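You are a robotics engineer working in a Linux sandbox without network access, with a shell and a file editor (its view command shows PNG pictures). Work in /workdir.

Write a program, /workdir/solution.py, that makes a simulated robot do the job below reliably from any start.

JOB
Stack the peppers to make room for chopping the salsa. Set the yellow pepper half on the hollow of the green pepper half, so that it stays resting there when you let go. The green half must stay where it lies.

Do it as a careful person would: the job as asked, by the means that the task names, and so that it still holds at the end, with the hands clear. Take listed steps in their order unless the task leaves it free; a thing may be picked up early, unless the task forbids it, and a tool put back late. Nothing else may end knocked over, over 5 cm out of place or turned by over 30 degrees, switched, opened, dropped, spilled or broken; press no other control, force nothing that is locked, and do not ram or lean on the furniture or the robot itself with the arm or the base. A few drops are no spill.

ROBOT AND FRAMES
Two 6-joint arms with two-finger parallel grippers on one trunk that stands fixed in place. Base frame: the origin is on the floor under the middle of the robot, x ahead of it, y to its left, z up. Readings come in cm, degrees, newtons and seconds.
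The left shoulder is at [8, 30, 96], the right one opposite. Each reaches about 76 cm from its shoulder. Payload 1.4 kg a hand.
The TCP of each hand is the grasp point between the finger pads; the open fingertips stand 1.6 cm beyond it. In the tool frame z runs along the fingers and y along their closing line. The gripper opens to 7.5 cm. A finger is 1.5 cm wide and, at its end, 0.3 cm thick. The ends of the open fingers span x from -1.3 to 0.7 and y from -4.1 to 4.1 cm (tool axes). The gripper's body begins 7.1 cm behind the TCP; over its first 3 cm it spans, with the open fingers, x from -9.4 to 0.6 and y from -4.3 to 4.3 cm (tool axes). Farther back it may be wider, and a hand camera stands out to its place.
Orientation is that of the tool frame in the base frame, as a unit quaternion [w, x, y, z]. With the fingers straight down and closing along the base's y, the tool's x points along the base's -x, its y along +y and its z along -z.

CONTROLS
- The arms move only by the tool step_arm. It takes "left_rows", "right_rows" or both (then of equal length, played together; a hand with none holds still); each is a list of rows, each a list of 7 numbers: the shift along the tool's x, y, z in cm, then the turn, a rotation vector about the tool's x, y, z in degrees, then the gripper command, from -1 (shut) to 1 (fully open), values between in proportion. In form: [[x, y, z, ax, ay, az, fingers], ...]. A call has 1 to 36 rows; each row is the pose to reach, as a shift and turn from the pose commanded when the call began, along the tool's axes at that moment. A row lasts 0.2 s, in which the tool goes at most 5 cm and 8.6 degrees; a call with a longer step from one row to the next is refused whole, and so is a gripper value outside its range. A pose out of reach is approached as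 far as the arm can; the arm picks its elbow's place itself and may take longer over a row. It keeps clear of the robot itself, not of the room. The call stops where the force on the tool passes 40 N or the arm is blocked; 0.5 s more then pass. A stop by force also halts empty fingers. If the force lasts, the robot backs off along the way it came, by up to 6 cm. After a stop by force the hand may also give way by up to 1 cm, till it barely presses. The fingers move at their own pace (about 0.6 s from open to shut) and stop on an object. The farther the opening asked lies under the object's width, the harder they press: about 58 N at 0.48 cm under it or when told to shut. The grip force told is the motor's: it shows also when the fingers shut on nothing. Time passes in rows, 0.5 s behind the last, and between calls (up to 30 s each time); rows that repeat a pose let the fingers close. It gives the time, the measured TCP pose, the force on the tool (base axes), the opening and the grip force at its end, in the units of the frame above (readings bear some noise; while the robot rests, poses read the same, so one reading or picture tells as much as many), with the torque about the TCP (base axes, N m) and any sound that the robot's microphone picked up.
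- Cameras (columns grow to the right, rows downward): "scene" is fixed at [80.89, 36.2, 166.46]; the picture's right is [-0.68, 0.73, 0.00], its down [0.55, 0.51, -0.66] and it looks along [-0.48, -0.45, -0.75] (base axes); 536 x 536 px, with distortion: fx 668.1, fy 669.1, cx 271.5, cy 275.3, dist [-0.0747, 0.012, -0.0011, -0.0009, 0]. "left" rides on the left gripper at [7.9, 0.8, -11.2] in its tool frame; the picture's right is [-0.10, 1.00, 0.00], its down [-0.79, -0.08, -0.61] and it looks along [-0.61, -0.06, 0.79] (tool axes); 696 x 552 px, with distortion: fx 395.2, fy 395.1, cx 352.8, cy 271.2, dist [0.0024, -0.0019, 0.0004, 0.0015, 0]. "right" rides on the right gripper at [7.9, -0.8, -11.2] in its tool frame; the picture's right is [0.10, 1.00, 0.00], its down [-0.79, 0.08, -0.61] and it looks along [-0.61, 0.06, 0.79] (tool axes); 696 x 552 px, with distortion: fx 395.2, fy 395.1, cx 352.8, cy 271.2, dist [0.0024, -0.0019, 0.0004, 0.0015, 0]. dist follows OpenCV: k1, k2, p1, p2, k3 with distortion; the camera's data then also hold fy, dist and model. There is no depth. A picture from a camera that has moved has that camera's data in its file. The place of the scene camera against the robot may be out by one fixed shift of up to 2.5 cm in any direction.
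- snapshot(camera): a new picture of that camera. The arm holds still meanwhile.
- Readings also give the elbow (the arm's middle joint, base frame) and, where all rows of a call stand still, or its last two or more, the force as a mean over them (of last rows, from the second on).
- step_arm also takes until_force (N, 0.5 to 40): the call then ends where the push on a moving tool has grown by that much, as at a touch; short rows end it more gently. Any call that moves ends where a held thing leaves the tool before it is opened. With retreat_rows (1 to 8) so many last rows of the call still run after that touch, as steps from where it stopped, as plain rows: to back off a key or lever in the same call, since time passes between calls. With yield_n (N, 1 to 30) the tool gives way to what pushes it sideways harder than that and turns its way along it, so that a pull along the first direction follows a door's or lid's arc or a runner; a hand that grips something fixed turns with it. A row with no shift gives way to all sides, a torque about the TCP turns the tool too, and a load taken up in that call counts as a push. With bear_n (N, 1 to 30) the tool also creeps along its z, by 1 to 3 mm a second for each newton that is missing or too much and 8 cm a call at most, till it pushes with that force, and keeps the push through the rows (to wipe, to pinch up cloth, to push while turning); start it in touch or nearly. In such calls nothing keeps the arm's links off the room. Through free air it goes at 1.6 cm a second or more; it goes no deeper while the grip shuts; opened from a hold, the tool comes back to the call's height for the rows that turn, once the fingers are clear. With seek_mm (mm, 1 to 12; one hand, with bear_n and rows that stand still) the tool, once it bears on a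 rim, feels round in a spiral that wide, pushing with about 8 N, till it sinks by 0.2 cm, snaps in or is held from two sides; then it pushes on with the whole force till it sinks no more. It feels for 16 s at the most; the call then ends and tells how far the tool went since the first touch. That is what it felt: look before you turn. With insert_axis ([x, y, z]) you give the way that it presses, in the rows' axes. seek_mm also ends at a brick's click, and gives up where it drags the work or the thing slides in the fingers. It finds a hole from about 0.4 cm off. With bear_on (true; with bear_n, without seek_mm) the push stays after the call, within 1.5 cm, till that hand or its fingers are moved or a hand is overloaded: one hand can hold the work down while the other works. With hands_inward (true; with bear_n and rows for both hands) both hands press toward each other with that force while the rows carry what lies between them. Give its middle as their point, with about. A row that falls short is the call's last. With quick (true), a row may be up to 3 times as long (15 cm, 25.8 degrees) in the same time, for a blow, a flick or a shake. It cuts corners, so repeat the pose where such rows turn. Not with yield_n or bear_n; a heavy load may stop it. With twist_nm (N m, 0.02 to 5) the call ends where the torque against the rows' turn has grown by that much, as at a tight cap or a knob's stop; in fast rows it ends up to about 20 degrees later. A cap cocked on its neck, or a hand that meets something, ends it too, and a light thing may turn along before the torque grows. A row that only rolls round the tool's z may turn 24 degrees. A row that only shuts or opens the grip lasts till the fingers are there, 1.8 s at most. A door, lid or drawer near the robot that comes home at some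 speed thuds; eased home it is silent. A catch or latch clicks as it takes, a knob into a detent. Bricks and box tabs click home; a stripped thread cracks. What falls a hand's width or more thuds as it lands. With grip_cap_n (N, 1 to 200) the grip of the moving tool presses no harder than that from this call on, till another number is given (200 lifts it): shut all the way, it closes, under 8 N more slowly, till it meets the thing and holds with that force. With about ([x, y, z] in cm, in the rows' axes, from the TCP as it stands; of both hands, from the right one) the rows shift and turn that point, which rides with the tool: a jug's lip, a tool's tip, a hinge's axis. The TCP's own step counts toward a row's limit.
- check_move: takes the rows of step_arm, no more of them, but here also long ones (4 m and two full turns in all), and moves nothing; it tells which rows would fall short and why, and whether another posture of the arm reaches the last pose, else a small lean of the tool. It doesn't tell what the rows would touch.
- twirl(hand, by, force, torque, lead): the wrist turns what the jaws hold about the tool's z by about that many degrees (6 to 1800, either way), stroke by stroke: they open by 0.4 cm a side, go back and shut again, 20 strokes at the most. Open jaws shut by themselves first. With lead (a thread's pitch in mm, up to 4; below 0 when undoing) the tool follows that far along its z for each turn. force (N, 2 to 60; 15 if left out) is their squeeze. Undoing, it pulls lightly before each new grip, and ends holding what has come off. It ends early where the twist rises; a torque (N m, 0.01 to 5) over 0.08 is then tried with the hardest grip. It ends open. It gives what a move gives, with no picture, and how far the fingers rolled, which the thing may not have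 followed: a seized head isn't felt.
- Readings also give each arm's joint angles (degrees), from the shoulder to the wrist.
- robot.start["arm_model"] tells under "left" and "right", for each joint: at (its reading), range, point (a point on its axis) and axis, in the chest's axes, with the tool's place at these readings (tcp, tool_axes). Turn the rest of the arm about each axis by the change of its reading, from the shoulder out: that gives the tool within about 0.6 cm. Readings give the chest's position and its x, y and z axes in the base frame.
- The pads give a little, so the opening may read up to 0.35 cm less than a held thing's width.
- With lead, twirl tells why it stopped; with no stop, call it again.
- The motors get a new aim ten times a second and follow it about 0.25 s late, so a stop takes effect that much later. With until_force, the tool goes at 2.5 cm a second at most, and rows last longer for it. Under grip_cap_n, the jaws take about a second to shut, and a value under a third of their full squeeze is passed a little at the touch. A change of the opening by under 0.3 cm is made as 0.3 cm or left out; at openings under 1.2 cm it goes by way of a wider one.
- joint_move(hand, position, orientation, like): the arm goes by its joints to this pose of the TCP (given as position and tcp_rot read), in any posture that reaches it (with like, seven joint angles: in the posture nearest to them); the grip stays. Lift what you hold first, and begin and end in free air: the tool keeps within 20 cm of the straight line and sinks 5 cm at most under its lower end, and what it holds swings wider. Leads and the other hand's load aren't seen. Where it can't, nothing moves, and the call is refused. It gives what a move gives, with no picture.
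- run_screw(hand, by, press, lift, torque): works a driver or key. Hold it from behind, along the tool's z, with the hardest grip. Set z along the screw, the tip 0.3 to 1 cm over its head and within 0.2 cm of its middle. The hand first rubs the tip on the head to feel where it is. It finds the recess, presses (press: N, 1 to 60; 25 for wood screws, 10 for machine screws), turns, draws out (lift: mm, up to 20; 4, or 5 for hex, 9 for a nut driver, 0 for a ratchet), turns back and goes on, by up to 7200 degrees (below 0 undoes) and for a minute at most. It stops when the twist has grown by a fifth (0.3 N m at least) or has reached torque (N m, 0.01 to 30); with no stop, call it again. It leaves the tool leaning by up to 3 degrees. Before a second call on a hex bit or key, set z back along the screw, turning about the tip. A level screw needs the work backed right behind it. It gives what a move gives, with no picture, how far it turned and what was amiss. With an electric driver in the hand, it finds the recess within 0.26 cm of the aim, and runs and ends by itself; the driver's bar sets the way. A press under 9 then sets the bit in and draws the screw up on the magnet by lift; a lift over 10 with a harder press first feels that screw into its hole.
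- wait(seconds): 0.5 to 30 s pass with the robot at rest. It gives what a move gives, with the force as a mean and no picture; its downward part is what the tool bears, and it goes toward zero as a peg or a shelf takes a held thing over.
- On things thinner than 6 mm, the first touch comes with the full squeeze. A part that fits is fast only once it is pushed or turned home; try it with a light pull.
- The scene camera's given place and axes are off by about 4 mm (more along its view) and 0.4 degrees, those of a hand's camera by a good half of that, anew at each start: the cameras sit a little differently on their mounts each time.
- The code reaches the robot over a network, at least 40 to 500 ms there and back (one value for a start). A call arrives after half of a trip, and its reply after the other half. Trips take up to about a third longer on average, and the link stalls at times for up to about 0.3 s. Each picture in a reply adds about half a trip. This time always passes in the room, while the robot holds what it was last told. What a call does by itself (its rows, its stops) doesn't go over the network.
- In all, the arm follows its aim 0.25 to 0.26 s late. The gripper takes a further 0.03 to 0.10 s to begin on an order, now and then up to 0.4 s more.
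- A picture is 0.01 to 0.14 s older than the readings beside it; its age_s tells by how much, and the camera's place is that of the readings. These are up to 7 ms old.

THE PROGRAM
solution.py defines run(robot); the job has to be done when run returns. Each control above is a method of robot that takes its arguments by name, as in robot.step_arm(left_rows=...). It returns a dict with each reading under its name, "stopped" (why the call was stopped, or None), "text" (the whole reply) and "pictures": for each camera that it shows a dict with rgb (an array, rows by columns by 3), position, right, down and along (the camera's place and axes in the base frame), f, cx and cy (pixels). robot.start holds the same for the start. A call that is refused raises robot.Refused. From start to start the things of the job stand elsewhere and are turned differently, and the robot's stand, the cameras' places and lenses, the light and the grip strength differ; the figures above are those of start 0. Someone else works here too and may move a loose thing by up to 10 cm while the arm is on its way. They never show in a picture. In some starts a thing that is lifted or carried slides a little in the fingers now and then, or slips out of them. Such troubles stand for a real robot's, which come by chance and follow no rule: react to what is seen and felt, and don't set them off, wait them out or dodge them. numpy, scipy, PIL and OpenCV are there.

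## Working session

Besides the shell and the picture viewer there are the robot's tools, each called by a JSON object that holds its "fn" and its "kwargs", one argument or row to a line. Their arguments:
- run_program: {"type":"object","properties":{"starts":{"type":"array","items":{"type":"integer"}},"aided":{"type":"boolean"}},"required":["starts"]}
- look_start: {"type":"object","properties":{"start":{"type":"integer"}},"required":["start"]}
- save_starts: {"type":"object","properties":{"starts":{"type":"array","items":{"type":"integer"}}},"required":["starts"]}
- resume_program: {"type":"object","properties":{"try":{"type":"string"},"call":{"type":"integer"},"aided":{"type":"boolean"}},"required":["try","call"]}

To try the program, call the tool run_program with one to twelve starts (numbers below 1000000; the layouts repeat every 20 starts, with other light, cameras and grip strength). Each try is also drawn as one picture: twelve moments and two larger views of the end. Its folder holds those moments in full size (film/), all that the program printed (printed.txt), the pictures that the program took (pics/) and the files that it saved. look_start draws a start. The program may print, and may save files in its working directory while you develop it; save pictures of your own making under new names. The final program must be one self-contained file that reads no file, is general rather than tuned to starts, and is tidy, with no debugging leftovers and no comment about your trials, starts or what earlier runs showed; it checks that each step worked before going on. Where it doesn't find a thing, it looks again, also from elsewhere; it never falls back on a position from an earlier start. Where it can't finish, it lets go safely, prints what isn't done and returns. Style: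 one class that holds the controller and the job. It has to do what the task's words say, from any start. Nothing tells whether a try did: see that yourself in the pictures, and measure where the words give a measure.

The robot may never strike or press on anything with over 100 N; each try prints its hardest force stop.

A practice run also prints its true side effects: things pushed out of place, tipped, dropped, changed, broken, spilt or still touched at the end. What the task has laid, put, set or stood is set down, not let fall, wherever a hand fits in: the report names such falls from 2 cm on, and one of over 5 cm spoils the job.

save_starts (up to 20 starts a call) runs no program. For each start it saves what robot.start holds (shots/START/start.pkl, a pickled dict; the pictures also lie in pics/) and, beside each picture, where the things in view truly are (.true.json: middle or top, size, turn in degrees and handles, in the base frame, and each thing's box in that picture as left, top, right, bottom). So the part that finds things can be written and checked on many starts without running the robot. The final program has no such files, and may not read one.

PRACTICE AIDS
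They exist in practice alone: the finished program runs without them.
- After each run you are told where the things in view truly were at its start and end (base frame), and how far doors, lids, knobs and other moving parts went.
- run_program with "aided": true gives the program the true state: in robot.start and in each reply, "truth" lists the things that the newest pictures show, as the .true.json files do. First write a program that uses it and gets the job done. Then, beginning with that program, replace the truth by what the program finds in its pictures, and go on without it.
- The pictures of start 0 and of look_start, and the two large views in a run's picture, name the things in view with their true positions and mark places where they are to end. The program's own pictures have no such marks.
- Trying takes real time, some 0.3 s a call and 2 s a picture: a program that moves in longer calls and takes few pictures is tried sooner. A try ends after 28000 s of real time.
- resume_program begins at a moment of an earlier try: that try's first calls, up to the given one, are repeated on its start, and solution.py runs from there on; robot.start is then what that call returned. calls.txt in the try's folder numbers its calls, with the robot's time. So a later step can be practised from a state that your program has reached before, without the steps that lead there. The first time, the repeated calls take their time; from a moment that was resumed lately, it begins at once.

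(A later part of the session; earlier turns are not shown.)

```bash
            self.go(hand, tools[costs.argmin()], 1.8)
            self.find_green(self.watch(hand))
            if apart(self.hollow(), over) < 2:
                break
        else:
            raise RuntimeError("the green half does not stay in place")
        self.settle(hand, self.holding_at(hand, self.hollow() + 1.2 * UP), (0.25, 0.25, 0.5))
        self.find_green(self.watch(hand))
        if apart(self.hollow(), place(self.halves["yellow"])) > 1.5:
            raise RuntimeError("the green half has moved")
        self.lower(hand, self.hollow())

    def lower(self, hand, foot):
        """Sets the held half down with its foot on a point, lets go and backs off."""
        self.settle(hand, self.holding_at(hand, foot + 0.1 * UP), (0.4, 0.4, 0.25))
        self.halves["yellow"] = self.tool(hand) @ self.held
        self.let_go(hand)

    def let_go(self, hand):
        self.held = None
        self.set_fingers(hand, OPEN)
        self.travel(hand, self.raised(self.sent[hand], 2.5, 0.5), 1.2)
        self.travel(hand, self.raised(self.sent[hand], 1.5, 4.5), 2)

    def shift(self, hand, rest):
        """Sets the held half down at a spot from which an arm can take it to the green one."""
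        yaw = angles(rest)[0] - angles(self.halves["yellow"])[0]
        self.go(hand, self.holding_at(hand, place(rest) + CARRY_HEIGHT * UP, yaw), 1.8)
        self.watch(hand)
        self.lower(hand, place(rest))

    def run(self):
        views = []
        for _ in range(8):
            self.survey(views)
            if self.is_stacked():
                print("The yellow half rests on the hollow of the green half.")
                return
            hand, kind, grip, rest = self.approach()
            if kind == "draw":
                self.draw(hand, grip, rest)
            else:
                self.pick(hand, grip)
                self.lift(hand)
                self.stack(hand) if kind == "stack" else self.shift(hand, rest)
            views = [self.look(hand)]


def run(robot):
    PepperStacker(robot).run()
E
cat > dev/dbg.py <<'E'

import pickle, time as _time
np.set_printoptions(precision=2, suppress=True, linewidth=200)
class Spy:
    def __init__(s, robot): s.r = robot; s.start = robot.start; s.Refused = robot.Refused; s.truth = {}; s.log = []; s.n = 0
    def __getattr__(s, name):
        def call(**k):
            rep = getattr(s.r, name)(**k); s.n += 1; s.log.append((name, k, rep))
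            if 'pictures' in rep and rep['pictures']: s.truth = {t['name'].split()[0]: t for t in rep.get('truth', []) if 'pepper half' in t['name']}
            return rep
        return call
class Dbg(PepperStacker):
    pic = 0
    def P(s, *a): print(f"[{s.robot.n}|{s.state['time_s']}]", *a)
    def play(s, hand, path, **o):
        try: super().play(hand, path, **o)
        finally:
            r = s.reading(hand)
            if VERBOSE: s.P('  mv', hand[0], len(path), 'tool', place(s.tool(hand)), 'lag', place(r) - place(s.sent[hand]), 'gap', s.state[hand + '_finger_gap'], s.state[hand + '_gripper_force'], 'F', s.state[hand + '_ft_force'], [v for k, v in s.state.items() if 'sound' in k or 'heard' in k] or '')
    def look(s, c):
        v = super().look(c); v['cam'] = c
        if c in HANDS:
            a, b = s.sighted[c]
            if VERBOSE or v.get('landmarks', 0) < 80: s.P('  look', c, v.get('landmarks'), 'fix', place(b) - place(a), rotvec(b @ inv(a)), 'mount', place(s.mount[c]))
        return v
    def show(s, tag, views, name, ok):
        f = s.halves.get(name); t = s.robot.truth.get(name)
        if f is None: s.P(tag, name, 'none'); return
        s.P(tag, name, ok, [v['cam'][0] for v in views], 'mid', apply(f, (1.5 if name == 'yellow' else 1.8) * UP), 'yaw', round(angles(f)[0]), 'tilt', round(tilt(f)), 'iou', np.array([s.match([v], name, f) for v in views]), *(['| TRUE', t['centre'], t.get('yaw'), t.get('tilt')] if t else []))
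        for v in views:
            im = v.setdefault('draw', v['rgb'].copy())
            cv2.drawContours(im, cv2.findContours(np.uint8(v['hidden']), 0, 1)[0], -1, (255, 0, 0))
            uv = s.project(v, apply(f, s.skins[name])); cv2.drawContours(im, cv2.findContours(np.uint8(s.paint(v, uv)), 0, 1)[0], -1, (255, 0, 255))
            cv2.polylines(im, [np.int32(uv[-1])], True, (0, 255, 255))
            cv2.imwrite(f"v{v.setdefault('n', s.robot.n):03d}.jpg", im[..., ::-1])
    def track(s, views, name, spread):
        ok = super().track(views, name, spread)
        if name in s.halves: s.show('track', views, name, ok)
        return ok
    def search(s, views, name, spread):
        ok = super().search(views, name, spread); s.show('search', views, name, ok); return ok
    def plan(s, busy=None):
        m = super().plan(busy); T = s.halves['yellow'] @ m[2]
        s.P('PLAN', m[0], m[1], 'ypr', angles(T @ FINGERS_DOWN), 'slack', round(float(s.slack(m[0], s.as_read(m[0], T))), 1), '' if m[3] is None else (place(m[3]), round(angles(m[3])[0])))
        return m
def run(robot):
    spy = Spy(robot)
    try: Dbg(spy).run()
    finally: pickle.dump((robot.start, spy.log), open('log.pkl', 'wb'))
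E
cat > dev/mk.sh <<'E'
#!/bin/sh
# dev/mk.sh 1|0 : build the instrumented solution; dev/mk.sh final : the plain one
cd /workdir
if [ "$1" = final ]; then cp dev/main.py solution.py; else (cat dev/main.py; echo "VERBOSE=$1"; cat dev/dbg.py) > solution.py; fi
E
chmod +x dev/mk.sh
cat > dev/t_plan.py <<'E'
import pickle,time,sys
exec(open('dev/main.py').read())
np.set_printoptions(precision=1,suppress=True)
class R:
    def __init__(s,st): s.start=st
    def snapshot(s,camera): return s.start
ims=[]
for k in map(int,sys.argv[1:]) if sys.argv[1:] else range(20):
    st=pickle.load(open(f'shots/{k}/start.pkl','rb')); J=PepperStacker(R(st)); t=time.time()
    J.map=J.look('scene'); ok=[J.search([J.map],n,LYING) for n in ('green','yellow')]; t1=time.time()
    print(k,ok,[round(J.match([J.map],n,J.halves[n]),2) for n in J.halves],place(J.halves['yellow']),place(J.halves['green']),round(t1-t,1))
    G=np.stack(np.broadcast_arrays(np.arange(20,90,.25)[:,None],np.arange(-45,45,.25),90),-1); r=J.room(G,False); px=J.project(J.map,G).astype(np.float32)
    im=cv2.remap(J.map['rgb'],px[...,0],px[...,1],1); im[r==0]=im[r==0]*.5+[0,0,100]; im[r>5]=im[r>5]*.7+[0,70,0]; ims.append(im[::-1,::-1,::-1])
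    t1=time.time()
    try:
        m=J.plan(); T=J.halves['yellow']@m[2]
        print('    ',m[0],m[1],angles(T@FINGERS_DOWN),J.slack(m[0],T).round(1),'' if m[3] is None else (place(m[3]),angles(m[3])[0].round()),round(time.time()-t1,1))
    except RuntimeError as e: print('    ',e)
if len(ims)==20: cv2.imwrite('dev/o.png',np.vstack([np.hstack(ims[i:i+5]) for i in range(0,20,5)]))
E
python3 dev/t_plan.py
```

```text
0 [True, True] [np.float64(0.97), np.float64(0.94)] [49.9 12.6 90. ] [ 51.5 -13.9  90. ] 0.7
     left shift [-85.7 -35.    0. ] 3.0 (array([40.9,  6.6, 90. ]), np.float64(-56.0)) 1.8
1 [True, True] [np.float64(0.97), np.float64(0.94)] [52.3 23.4 90. ] [44.1 -3.4 90. ] 0.6
     left stack [-75.5 -40.    0. ] 3.2  2.0
2 [True, True] [np.float64(0.9), np.float64(0.96)] [59.7 22.4 90. ] [57.3 -0.5 90. ] 0.5
     left stack [-28.6 -40.    0. ] 3.7  1.7
3 [True, True] [np.float64(0.94), np.float64(0.94)] [65.6  7.1 90. ] [ 52.8 -11.1  90. ] 0.4
     left draw [-88.5  -0.   40. ] 1.2 (array([47.6,  1.1, 90. ]), np.float64(111.0)) 1.6
4 [True, True] [np.float64(0.96), np.float64(0.93)] [53.9 26.1 90. ] [51.5  2.8 90. ] 0.6
     left stack [-18.3 -30.    0. ] 4.6  1.6
5 [True, True] [np.float64(0.96), np.float64(0.92)] [50.2 26.5 90. ] [ 42.3 -11.7  90. ] 0.6
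     left stack [ 37.4 -35.    0. ] 5.9  1.6
6 [True, True] [np.float64(0.89), np.float64(0.95)] [42.5 16.2 90. ] [51.  -9.6 90. ] 0.4
     left stack [ -2. -45.  -0.] 3.6  1.8
7 [True, True] [np.float64(0.97), np.float64(0.95)] [51.1  6.  90. ] [49.1 -8.5 90. ] 0.6
     left stack [-109.5  -39.5   10.4] 1.9  1.7
8 [True, True] [np.float64(0.97), np.float64(0.96)] [43.2  6.2 90. ] [44.5 -7.4 90. ] 0.5
     left stack [-82.2 -35.    0. ] 5.5  1.8
9 [True, True] [np.float64(0.97), np.float64(0.93)] [52.9 28.  90. ] [44.1  1.7 90. ] 0.6
     left stack [ 14.5 -25.    0. ] 4.0  2.0
10 [True, True] [np.float64(0.96), np.float64(0.92)] [50.1  8.3 90. ] [ 48.8 -17.6  90. ] 0.6
     right stack [ 25.8 -40.    0. ] 1.9  1.8
11 [True, True] [np.float64(0.95), np.float64(0.95)] [39.  10.2 90. ] [41.2 -1.6 90. ] 0.5
     right stack [ 58.4 -30.    0. ] 2.9  1.5
12 [True, True] [np.float64(0.93), np.float64(0.91)] [58.   2.3 90. ] [47. -2. 90.] 0.5
     left draw [-108.    0.   32.] 3.2 (array([49. , 11.3, 90. ]), np.float64(-69.0)) 1.9
13 [True, True] [np.float64(0.96), np.float64(0.95)] [53.8  5.1 90. ] [ 48.3 -10.5  90. ] 0.5
     left stack [-48. -40.   0.] 3.8  2.0
14 [True, True] [np.float64(0.97), np.float64(0.94)] [51.1  7.8 90. ] [ 45.  -19.9  90. ] 0.6
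     left shift [-59.5 -30.    0. ] 3.0 (array([42.1,  1.8, 90. ]), np.float64(-69.0)) 1.7
15 [True, True] [np.float64(0.97), np.float64(0.94)] [35.3 12.7 90. ] [39.4 -9.5 90. ] 0.4
     left stack [-93.9 -30.    0. ] 5.7  1.6
16 [True, True] [np.float64(0.98), np.float64(0.95)] [50.  11.6 90. ] [ 49.6 -18.4  90. ] 0.5
     left shift [-14.4 -25.    0. ] 3.8 (array([44. ,  5.6, 90. ]), np.float64(116.0)) 1.8
17 [True, True] [np.float64(0.96), np.float64(0.95)] [57.7 16.9 90. ] [49.7 -9.4 90. ] 0.5
     left stack [-23.7 -40.    0. ] 4.4  2.0
18 [True, True] [np.float64(0.9), np.float64(0.92)] [62.9  5.1 90. ] [ 49.9 -23.4  90. ] 0.6
     right draw [123.2  -0.  -40. ] 1.6 (array([53.9, -0.9, 90. ]), np.float64(112.0)) 2.1
19 [True, True] [np.float64(0.91), np.float64(0.95)] [48.9  1.  90. ] [ 44.6 -15.1  90. ] 0.5
     left stack [-27. -40.  -0.] 5.1  2.1
```

View /workdir/dev/o.png

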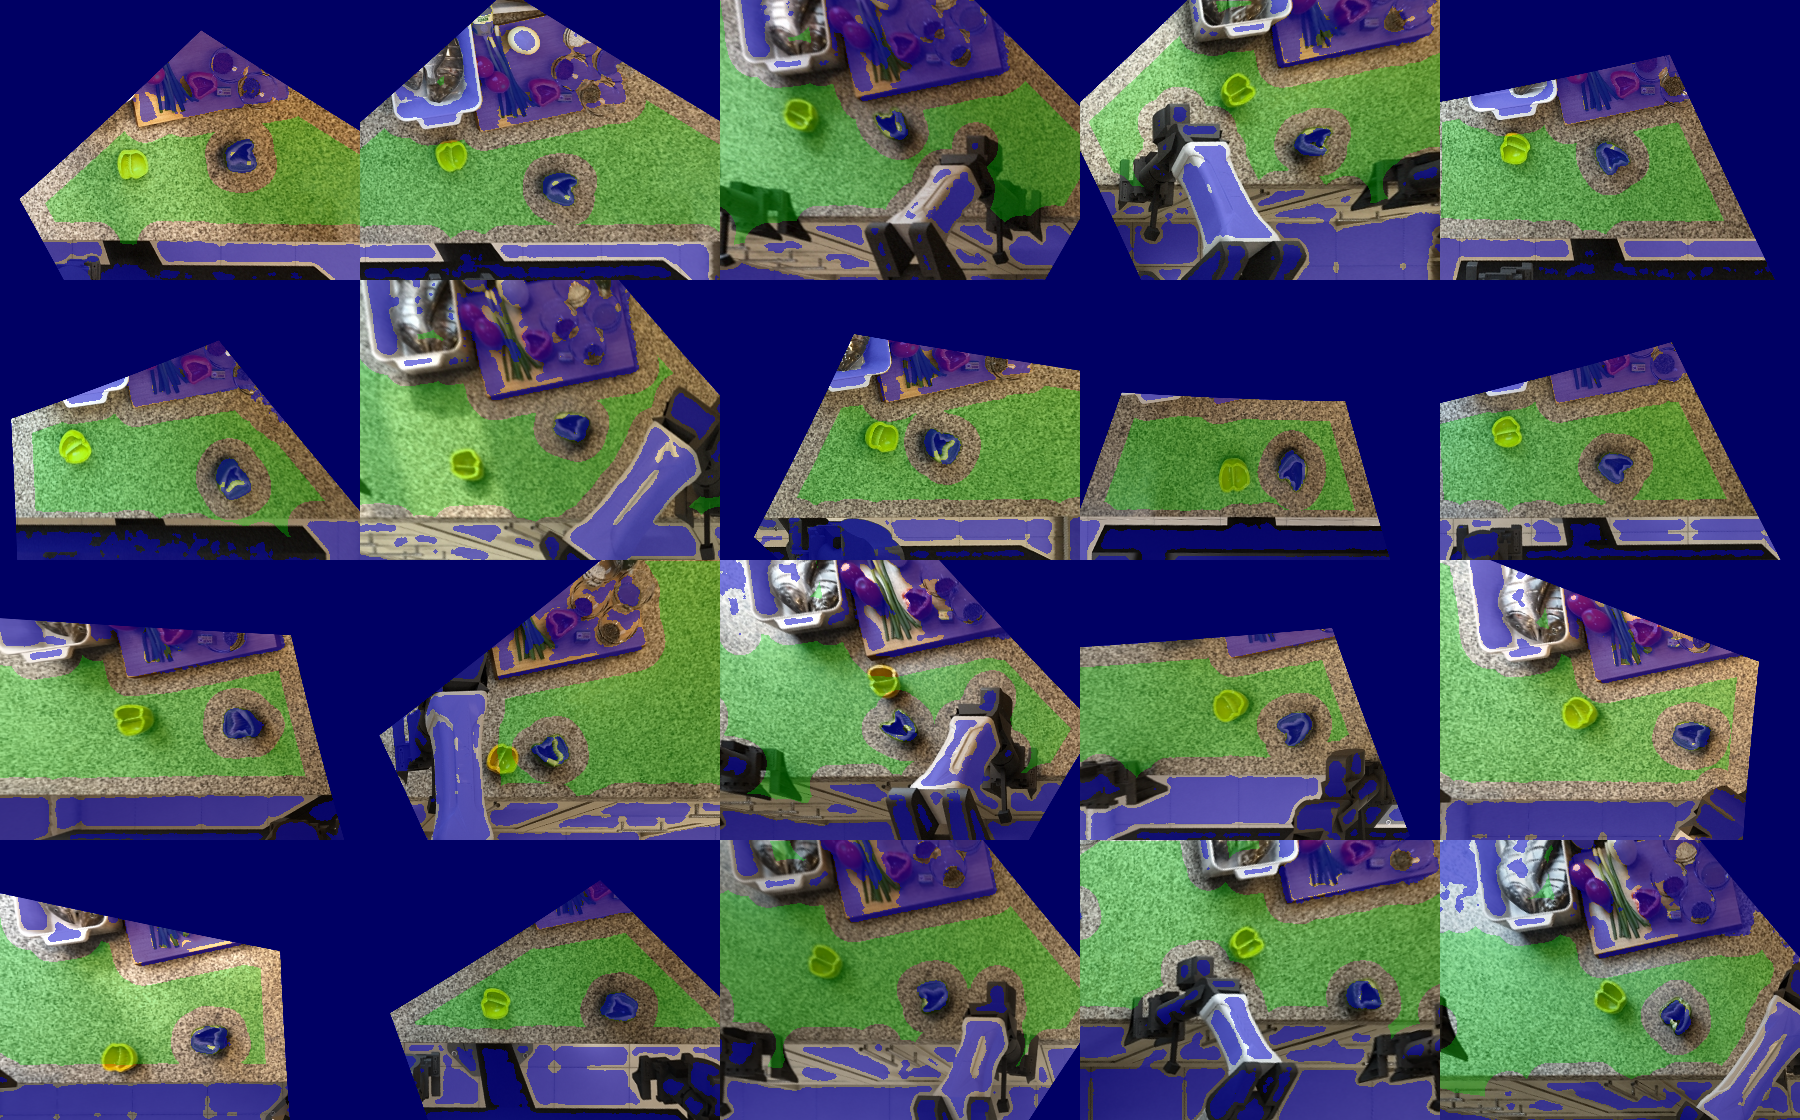

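```bash
cd /workdir && ls dev && wc -l dev/main.py && sed -n 1,420p dev/main.py
```

```text
base.py
bg.txt
build.py
by.txt
c_green.png
c_yellow.png
col.py
crop.py
dbg.py
e1.py
e2.py
e3.py
e4.py
f_green.png
f_yellow.png
kin.py
m0.png
m1.png
main.py
mk.sh
model_green.pkl
model_yellow.pkl
mont.py
o.png
ortho.py
r.png
reg.py
s.png
seg.py
sheet.py
sol_e3.py
t_fing.py
t_fing2.py
t_free.py
t_mount.py
t_plan.py
t_reach.py
t_scene.py
t_size.py
v_green.png
v_yellow.png
views.py
views8.pkl
vis.py
x.py
721 dev/main.py
"""Sets the yellow pepper half on the hollow of the green one.

The scene picture serves as a map of the speckled counter. Each hand picture is registered to
that map, which tells where the hand truly is, and the halves are found by fitting their outlines.
The yellow half is held softly by its two dimpled ends, the one width that fits the jaws. Where
no arm can do that and reach the green half too, it is first set down or drawn to a better spot.

Lengths are in cm and angles in degrees. Poses are 4x4 matrices, often whole arrays of them.
"""
import itertools

import cv2
import numpy as np
from numpy.linalg import inv, norm
from scipy import ndimage
from scipy.interpolate import CubicSpline
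from scipy.optimize import least_squares
from scipy.spatial.transform import Rotation

HANDS = {"left": 1, "right": -1}
UP = np.array([0.0, 0.0, 1.0])
FINGERS_DOWN = np.diag([-1.0, 1.0, -1.0, 1.0])
COUNTER = 90.0
OPEN = 7.5
GRIP_FORCE = 10
# Outline of a finger as its camera sees it: tool x, distance outward from the pad, tool z.
FINGER = np.array([[-7.0, 0, -7.0], [-3.3, 0, -2.2], [-0.55, 0, 1.55], [0.6, 0, 1.5], [0.65, 0.2, 1.45],
                   [0.65, 0.7, -1.25], [0.65, 2.1, -4.6], [0.65, 2.8, -7.0]])
PAD = np.array([-0.3, 0.0, 0.25])
# The halves in mm, at even steps round their upright axis: three radii, and the height of the cut.
SHAPES = {
    "yellow": dict(
        foot=[24, 25, 25, 24, 23, 22, 23, 26, 26, 25, 28, 27],
        belly=[29, 32, 30, 32, 35, 34, 31, 32, 32, 32, 33, 34, 32, 33, 36, 35, 34, 34, 35, 36, 36, 38, 35, 29],
        rim=[32, 34, 34, 35, 38, 37, 36, 35, 36, 36, 35, 35, 32, 34, 38, 38, 38, 37, 37, 37, 39, 40, 38, 31],
        top=[26, 29, 28, 27, 28, 29, 29, 25, 26, 30, 31, 28]),
    "green": dict(
        foot=[19, 29, 28, 28, 30, 29, 28, 24, 21, 21, 21, 17],
        belly=[32, 45, 45, 38, 34, 30, 27, 26, 34, 39, 38, 37, 42, 34, 28, 27, 27, 29, 30, 31, 32, 33, 29, 27],
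        rim=[25, 40, 45, 41, 37, 36, 36, 38, 41, 43, 41, 41, 45, 41, 36, 33, 32, 32, 34, 35, 34, 30, 25, 19],
        top=[34, 33, 32, 33, 34, 33, 30, 32, 34, 35, 34, 31]),
}
HOLLOW = np.array([0.15, 0.35, 2.9])  # where the yellow half's foot rests, in the green half's frame
CARRY_HEIGHT = 4.5
# How far a fit may shift and turn a half, along and about the half's own axes.
LYING = (2, 2, 0, 0, 0, 20)
STEADY = (0.4, 0.4, 0, 0, 0, 3)
LOOSE = (2, 2, 1.5, 12, 12, 20)
HELD = (0.15, 0.5, 0.7, 10, 2, 2)


def pose(shift=(0, 0, 0), yaw=0, pitch=0, roll=0):
    angles = np.stack(np.broadcast_arrays(yaw, pitch, roll), -1)
    turns = Rotation.from_euler("ZYX", angles.reshape(-1, 3), degrees=True).as_matrix()
    result = np.zeros(np.broadcast_shapes(np.shape(shift)[:-1], angles.shape[:-1]) + (4, 4))
    result[..., :3, :3] = turns.reshape(angles.shape + (3,))
    result[..., :3, 3] = shift
    result[..., 3, 3] = 1
    return result


def place(frame):
    return frame[..., :3, 3]


def apply(frame, points):
    return points @ frame[:3, :3].T + frame[:3, 3]


def angles(frame):
    return Rotation.from_matrix(frame[..., :3, :3]).as_euler("ZYX", degrees=True)


def rotvec(frame):
    return Rotation.from_matrix(frame[..., :3, :3]).as_rotvec(degrees=True)


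def tilt(frame):
    return np.degrees(np.arccos(np.clip(frame[2, 2], -1, 1)))


def bearing(vector):
    return np.degrees(np.arctan2(vector[..., 1], vector[..., 0]))


def apart(a, b):
    return norm((a - b)[..., :2], axis=-1)


def changed(frame, before, after):
    """The frame, shifted as far and turned about its own origin as much as from before to after."""
    result = after @ inv(before) @ frame
    result[..., :3, 3] = place(frame) + place(after) - place(before)
    return result


class PepperStacker:
    def __init__(self, robot):
        self.robot = robot
        self.state = dict(robot.start)
        self.chest = np.array(robot.start["chest position"], float)
        self.sent = {hand: self.reading(hand) for hand in HANDS}
        self.opening = dict.fromkeys(HANDS, OPEN)
        self.sighted = {hand: (np.eye(4), np.eye(4)) for hand in HANDS}  # last read and true pose
        self.mount = {hand: inv(self.sent[hand]) @ self.camera_pose(robot.start["pictures"][hand])
                      for hand in HANDS}
        self.calibrated = set()
        self.skins = {name: self.skin(shape) for name, shape in SHAPES.items()}
        self.halves = {}
        self.held = None  # the yellow half in the frame of the tool that holds it
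        self.map = None

    # ---- arms ----

    def reading(self, hand):
        result = pose(self.state[hand + "_position"])
        result[:3, :3] = Rotation.from_quat(np.roll(self.state[hand + "_tcp_rot"], -1)).as_matrix()
        return result

    def tool(self, hand):
        """Where the tool truly is: its reading, put right by what its camera last saw."""
        return changed(self.reading(hand), *self.sighted[hand])

    def as_read(self, hand, tools):
        return changed(tools, *self.sighted[hand][::-1])

    def shoulder(self, hand):
        return self.chest + [6, 30 * HANDS[hand], 0]

    def slack(self, hand, read):
        """How far the arm stays from its limits in these poses: 0 at a limit, 1 with room to adjust."""
        def dot(a, b):
            return (a * b).sum(-1)

        x, z = read[..., :3, 0], read[..., :3, 2]
        wrist = place(read) - 16.64 * z - 4.4 * x - self.shoulder(hand)
        out = wrist * [1, 1, 0] / norm(wrist[..., :2], axis=-1, keepdims=True)
        side = np.cross(UP, out)
        link = z - dot(z, side)[..., None] * side
        link /= norm(link, axis=-1, keepdims=True)
        ahead, above = dot(wrist - 7.39 * link, out) - 2, (wrist - 7.39 * link)[..., 2]
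        span, upper, fore = np.hypot(ahead, above), 26.4, 25.23
        bend = np.arccos(np.clip((span ** 2 - upper ** 2 - fore ** 2) / (2 * upper * fore), -1, 1))
        forearm = np.arctan2(ahead, above) + np.arctan2(upper * np.sin(bend), fore + upper * np.cos(bend))
        pitch = np.degrees(np.arctan2(dot(link, out), link[..., 2])) % 360 - np.degrees(forearm) - 13.76
        sway = np.degrees(np.arcsin(np.clip(dot(z, side), -1, 1)))
        roll = np.degrees(np.arccos(np.clip(dot(x, np.cross(side, link)), -1, 1)))
        return np.min([(upper + fore - span) / 2, (span - 18) / 3, ahead / 5, (88 - abs(pitch)) / 6,
                       (88 - abs(sway)) / 10, (118 - roll) / 7], axis=0)

    def play(self, hand, path, **options):
        """Runs through poses of the readings' frame, one to a row."""
        fingers = 2 * self.opening[hand] / OPEN - 1
        for first in range(0, len(path), 24):
            part = path[first:first + 24]
            steps = inv(self.sent[hand]) @ part
            rows = np.c_[place(steps), rotvec(steps), np.full(len(part), fingers)].tolist()
            reply = self.robot.step_arm(**{hand + "_rows": rows}, **options)
            self.state.update(reply)
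            self.sent[hand] = part[-1]
            if reply["stopped"] or "out of reach" in reply["text"]:
                self.sent[hand] = self.reading(hand)
                raise RuntimeError(f"the {hand} arm stopped short: {reply['stopped'] or 'out of reach'}")

    def travel(self, hand, end, pace):
        """Goes straight to a pose of the readings' frame, turning the way that the joints allow best."""
        start = self.sent[hand]
        first, last = angles(start @ FINGERS_DOWN), angles(end @ FINGERS_DOWN)
        turn = (last - first + 180) % 360 - 180
        share = np.linspace(0, 1, 400)[:, None]
        line = place(start) + share * (place(end) - place(start))
        paths = [pose(line, *(first + timing * (turn + [extra, 0, 0])).T) @ FINGERS_DOWN
                 for timing in (share, 1 - (1 - share) ** 3, share ** 3) for extra in (0, 360, -360)]
        path = max(paths, key=lambda way: min(0.5, self.slack(hand, way[8:]).min().round(2)))
        if self.slack(hand, path[8:]).min() < 0:
            raise RuntimeError(f"the {hand} arm cannot reach that far")
        steps = inv(path[:-1]) @ path[1:]
        length = np.cumsum(np.maximum(norm(place(steps), axis=1) / pace, norm(rotvec(steps), axis=1) / 6.5))
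        eased = np.sin(np.linspace(0, np.pi / 2, int(1.6 * length[-1]) + 2)[1:]) ** 2
        self.play(hand, path[np.minimum(1 + np.searchsorted(length, eased * length[-1]), len(path) - 1)])

    def go(self, hand, tool, pace=3.5):
        self.travel(hand, self.as_read(hand, tool), pace)

    def settle(self, hand, tool, within=(0.3, 0.3, 0.3)):
        """Works the tool to a near pose against the joints' friction, without ever pushing hard."""
        for _ in range(4):
            if self.is_at(hand, tool, within):
                break
            aim = changed(self.sent[hand], self.tool(hand), tool)
            lead = place(aim) - place(self.as_read(hand, tool))
            aim[:3, 3] -= lead - np.clip(lead, -1.6, 1.6)
            self.travel(hand, aim, 1.2)

    def is_at(self, hand, tool, within):
        """Is the tool that near the pose along the closing line, across it and in height?"""
        now, closing = self.tool(hand), tool[:3, 1]
        error = np.array([closing, np.cross(closing, UP), UP]) @ (place(now) - place(tool))
        return (abs(error) < within).all() and norm(rotvec(inv(now) @ tool)) < 3.5

    def set_fingers(self, hand, opening):
        self.opening[hand] = opening
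        self.play(hand, np.array([self.sent[hand]] * 4), grip_cap_n=200 if opening else GRIP_FORCE)

    def withdraw(self):
        """Takes both hands up and out to their sides, clear of the counter and of the scene camera."""
        for hand, side in HANDS.items():
            home = pose(self.shoulder(hand) + [18, 17 * side, 8], 43 * side) @ FINGERS_DOWN
            if norm(place(self.sent[hand]) - place(home)) > 4:
                rise = min(8, COUNTER + 7 - place(self.sent[hand])[2])
                if rise > 1:
                    self.travel(hand, pose(rise * UP) @ self.sent[hand], 2.5)
                self.opening[hand] = OPEN
                self.travel(hand, home, 3.5)

    # ---- pictures ----

    @staticmethod
    def camera_pose(picture):
        result = pose(picture["position"])
        result[:3, :3] = Rotation.from_matrix([picture["right"], picture["down"], picture["along"]]).as_matrix().T
        return result

    @staticmethod
    def project(view, points):
        local = apply(inv(view["pose"]), points)
        flat = local[..., :2] / np.maximum(local[..., 2:], 0.5)
        r2 = np.minimum((flat ** 2).sum(-1, keepdims=True), 2)
        k1, k2, p1, p2 = view["dist"][:4]
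        flat = flat * (1 + k1 * r2 + k2 * r2 ** 2 + 2 * (flat @ [p2, p1])[..., None]) + r2 * [p2, p1]
        return flat * view["lens"].diagonal()[:2] + view["lens"][:2, 2]

    @staticmethod
    def point_at(view, pixel, height):
        flat = cv2.undistortPoints(np.array([[pixel]], float), view["lens"], view["dist"])
        ray, eye = view["pose"][:3, :3] @ np.append(flat, 1), place(view["pose"])
        return eye + ray * (height - eye[2]) / min(ray[2], -0.05)

    @staticmethod
    def paint(view, outlines):
        mask = np.zeros(view["rgb"].shape[:2], np.uint8)
        for outline in outlines:
            cv2.fillPoly(mask, [np.int32(np.round(outline * 8))], 1, shift=3)
        return mask > 0

    @staticmethod
    def sample(image, pixels, order=1, **border):
        return ndimage.map_coordinates(image, [pixels[..., 1], pixels[..., 0]], order=order, **border)

    @staticmethod
    def colour_masks(rgb):
        """Yellow and green patches, once the light's tint is taken from the grey things around them."""
        image = cv2.GaussianBlur(rgb.astype(np.float32), (0, 0), 1.0) + 6
        small = cv2.resize(image, None, fx=1 / 8, fy=1 / 8, interpolation=cv2.INTER_AREA)
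        r, g, b = np.moveaxis(small, 2, 0)
        grey = (g < 1.75 * b) & (g < 1.05 * r) & (r < 1.38 * g) & (g > 55)
        tint = cv2.GaussianBlur(small * (grey / g)[..., None], (0, 0), 5) + 1e-3
        image /= cv2.resize(tint / tint[..., 1:2], image.shape[1::-1])
        h, s, v = np.moveaxis(cv2.cvtColor(image, cv2.COLOR_RGB2HSV), 2, 0)
        cores = {"yellow": (h > 37) & (h < 62) & (s > 0.68), "green": (h > 76) & (h < 140) & (s > 0.45)}
        fringes = {"yellow": (h < 90) & ((h > 28) & (s > 0.64) | (h > 44) & (s > 0.24) & (s * v > 40)),
                   "green": (h > 55) & (h < 150) & (s > 0.24)}
        box, disc = np.ones((3, 3)), cv2.getStructuringElement(cv2.MORPH_ELLIPSE, (7, 7))
        away = {name: ndimage.distance_transform_edt(~ndimage.binary_opening(core, box))
                for name, core in cores.items()}
        nearest = np.minimum(np.minimum(*away.values()), 15)
        masks = {}
        for name, fringe in fringes.items():
            mask = cv2.morphologyEx(np.uint8(fringe & (away[name] <= nearest)), cv2.MORPH_CLOSE, disc)
            masks[name] = ndimage.binary_opening(ndimage.binary_fill_holes(mask), box)
        return masks

    def look(self, camera):
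        """Takes a picture. A hand's picture also brings the true place of that hand up to date."""
        picture = self.robot.snapshot(camera=camera)["pictures"][camera]
        rgb = picture["rgb"]
        view = dict(rgb=rgb, pose=self.camera_pose(picture), dist=np.array(picture["dist"], float),
                    lens=np.array([[picture["f"], 0, picture["cx"]], [0, picture["fy"], picture["cy"]], [0, 0, 1]]),
                    shade=np.log(rgb.mean(2, dtype=np.float32) + 10), hidden=np.zeros(rgb.shape[:2], bool))
        if camera in HANDS:
            self.see_fingers(camera, view)
            view["pose"] = self.tool(camera) @ self.mount[camera]
            if self.register(view, place(self.tool(camera))):
                self.sighted[camera] = self.reading(camera), view["pose"] @ inv(self.mount[camera])
        masks = self.colour_masks(rgb)
        covered = {"yellow": ndimage.binary_erosion(masks["green"], iterations=4),
                   "green": ndimage.binary_dilation(masks["yellow"], iterations=4)}
        for name, mask in masks.items():
            distance = ndimage.distance_transform_edt(~mask) - ndimage.distance_transform_edt(mask)
            view[name] = dict(blobs=ndimage.label(mask)[0], distance=distance, hidden=view["hidden"] | covered[name])
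        return view

    def see_fingers(self, hand, view):
        """Finds once from the fingers' dark outline how the camera sits, and marks what they hide."""
        gap = self.state[hand + "_finger_gap"]
        fingers = np.array([(FINGER + [0, gap / 2, 0]) * [1, side, 1] for side in (-1, 1)])
        view["pose"] = self.mount[hand]
        if hand not in self.calibrated and gap > OPEN - 0.3:
            corners, share = fingers[:, 1:-1, None], np.linspace(0, 1, 14, endpoint=False)[:, None]
            points = corners[:, :-1] * (1 - share) + corners[:, 1:] * share
            edges = np.diff(self.project(view, corners), axis=1)
            outward = edges[..., ::-1] * [1.5, -1.5] / norm(edges, axis=-1, keepdims=True)
            outward[0] *= -1
            shade, shift = cv2.GaussianBlur(view["shade"], (0, 0), 1), np.zeros(3)
            grid = np.array(list(itertools.product(range(-6, 7), repeat=3))) * [1, 1, 2] @ view["pose"][:3, :3].T
            for step in (0.1, 0.025):
                shifts = shift + step * grid
                pixels = self.project(view, points + shifts[:, None, None, None])
                contrast = self.sample(shade, pixels + outward) - self.sample(shade, pixels - outward)
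                scores = np.clip(contrast, -0.5, 0.5).mean((1, 2, 3))
                shift = shifts[scores.argmax()]
            if scores.max() > 0.3:
                self.calibrated.add(hand)
                view["pose"] = self.mount[hand] = pose(-shift) @ self.mount[hand]
        body = np.array([[0.6, -9, -5.6], [0.6, 9, -5.6], [-6, 9, -11], [-6, -9, -11]])
        outlines = [self.project(view, part) for part in (*fingers, body)]
        view["hidden"] = ndimage.binary_dilation(self.paint(view, outlines), iterations=4)

    def from_above(self, view, xs, ys):
        """For each point of a grid on the counter, its pixel in the view."""
        return self.project(view, np.stack(np.broadcast_arrays(xs[:, None], ys, COUNTER), -1))

    def speckles(self, view, centre):
        """Landmarks in the counter's pattern round a point: their places and what they look like."""
        step, half = 0.07, 18
        grid = np.arange(-half, half, step)
        pixels = self.from_above(view, centre[0] + grid, centre[1] + grid)
        image = self.sample(view["shade"], pixels, mode="nearest")
        image = cv2.GaussianBlur(image, (0, 0), 1.3) - cv2.GaussianBlur(image, (0, 0), 9)
        image /= np.sqrt(cv2.GaussianBlur(image ** 2, (0, 0), 18)) + 0.02
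        seen = self.sample(np.uint8(~view["hidden"]), pixels, order=0)
        keys, looks = cv2.SIFT_create().detectAndCompute(np.uint8(np.clip(128 + 50 * image, 0, 255)), seen)
        spots = np.array([key.pt[::-1] for key in keys]).reshape(-1, 2) * step - half + centre[:2]
        return np.c_[spots, np.full(len(spots), COUNTER)], looks

    def register(self, view, centre):
        """Puts a hand camera's pose right by matching the counter's pattern to the map."""
        (mapped, map_looks), (seen, looks) = self.speckles(self.map, centre), self.speckles(view, centre)
        if min(len(mapped), len(seen)) < 30:
            return False
        pairs = np.array([(best.trainIdx, best.queryIdx) for best, second
                          in cv2.BFMatcher().knnMatch(looks, map_looks, k=2) if best.distance < 0.85 * second.distance],
                         int).reshape(-1, 2)
        mapped, seen = mapped[pairs[:, 0]], seen[pairs[:, 1]]
        near = apart(mapped, seen) < 8
        if near.sum() < 25:
            return False
        mapped, seen = mapped[near], seen[near]
        agree = cv2.findHomography(seen[:, :2], mapped[:, :2], cv2.RANSAC, 0.15)[1].ravel() > 0
        if agree.sum() < 25:
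            return False
        guess = inv(view["pose"])
        _, turn, shift = cv2.solvePnP(mapped[agree], self.project(view, seen[agree]), view["lens"], view["dist"],
                                      cv2.Rodrigues(guess[:3, :3])[0], guess[:3, 3:].copy(), True)
        found = pose(shift.ravel())
        found[:3, :3] = cv2.Rodrigues(turn)[0]
        change = found @ view["pose"]
        view["landmarks"] = agree.sum()
        if norm(place(change)) > 7 or norm(rotvec(change)) > 14:
            return False
        view["pose"] = inv(found)
        return True

    def room(self, points, unseen):
        """How far the counter is bare round these points. What the map does not show counts as `unseen`."""
        step, origin = 0.1, self.chest[:2] + [15, -60]
        pixels = self.from_above(self.map, origin[0] + step * np.arange(800), origin[1] + step * np.arange(1200))
        seen = self.sample(np.ones(self.map["shade"].shape), pixels, order=0) > 0
        colour = np.dstack([self.sample(plane, pixels, mode="nearest") for plane in self.map["rgb"].transpose(2, 0, 1)])
        shade = np.log(colour.mean(2) + 10)
        grain = abs(cv2.GaussianBlur(shade, (0, 0), 1.3) - cv2.GaussianBlur(shade, (0, 0), 4))
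        grain = cv2.medianBlur(np.uint8(np.clip(2000 * grain, 0, 255)), 21)
        tone = np.log(cv2.medianBlur(colour, 15) + 10.0)
        tone -= tone.mean(2, keepdims=True)
        speckled = seen & (grain > 0.25 * np.percentile(grain[seen], 80))
        bare = speckled & (norm(tone - np.median(tone[speckled], axis=0), axis=2) < 0.3)
        yellow = self.paint(self.map, self.project(self.map, apply(self.halves["yellow"], self.skins["yellow"])))
        bare |= self.sample(np.uint8(ndimage.binary_dilation(yellow, iterations=12)), pixels, order=0) > 0
        bare = ndimage.binary_closing(np.where(seen, bare, unseen), iterations=3)
        return self.sample(ndimage.distance_transform_edt(bare) * step, (points[..., :2] - origin)[..., ::-1] / step)

    # ---- the halves ----

    @staticmethod
    def skin(shape):
        """Rings of points on a half's outside, from its foot at the origin up to its rim."""
        around = np.radians(np.arange(0, 360, 5))
        rings = {name: CubicSpline(np.linspace(0, 2 * np.pi, len(mm) + 1), mm + mm[:1], bc_type="periodic")(around) / 10
                 for name, mm in shape.items()}
        levels = np.linspace(0.1, 1, 10)
        radii = CubicSpline(np.sqrt([0, 0.15, 0.6, 1]), [0 * around, rings["foot"], rings["belly"], rings["rim"]])(levels)
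        return np.stack([radii * np.cos(around), radii * np.sin(around), levels[:, None] ** 2 * rings["top"]], -1)

    def fit(self, views, name, guess, spread):
        """The pose near a guess at which a half's outline best follows its patch in the views."""
        skin, free, middle = self.skins[name], np.flatnonzero(spread), pose(2 * UP)

        def posed(x):
            change = np.zeros(6)
            change[free] = x * np.take(spread, free)
            return guess @ middle @ pose(change[:3], *change[:2:-1]) @ inv(middle)

        def misses(x, edges, tolerance):
            frame, terms = posed(x), [x]
            for view, edge in edges:
                pixels = self.project(view, apply(frame, edge))
                pixel_size = norm(place(frame) - place(view["pose"])) / view["lens"][0, 0]
                miss = (self.sample(view[name]["distance"], pixels, mode="nearest") + 1) * pixel_size / tolerance
                terms.append(np.sign(miss) * np.sqrt(np.log1p(miss ** 2) / len(edge)) * 70 * tolerance)
            return np.concatenate(terms)

        x = np.zeros(len(free))
        for tolerance in (0.6, 0.25, 0.1):
            edges = []
            for view in views:
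                pixels = self.project(view, apply(posed(x), skin))
                inner = cv2.erode(np.uint8(self.paint(view, pixels)), np.ones((3, 3))) | view[name]["hidden"]
                edge = skin[self.sample(inner, pixels, order=0, cval=1) == 0]
                if len(edge) >= 15:
                    edges.append((view, edge))
```

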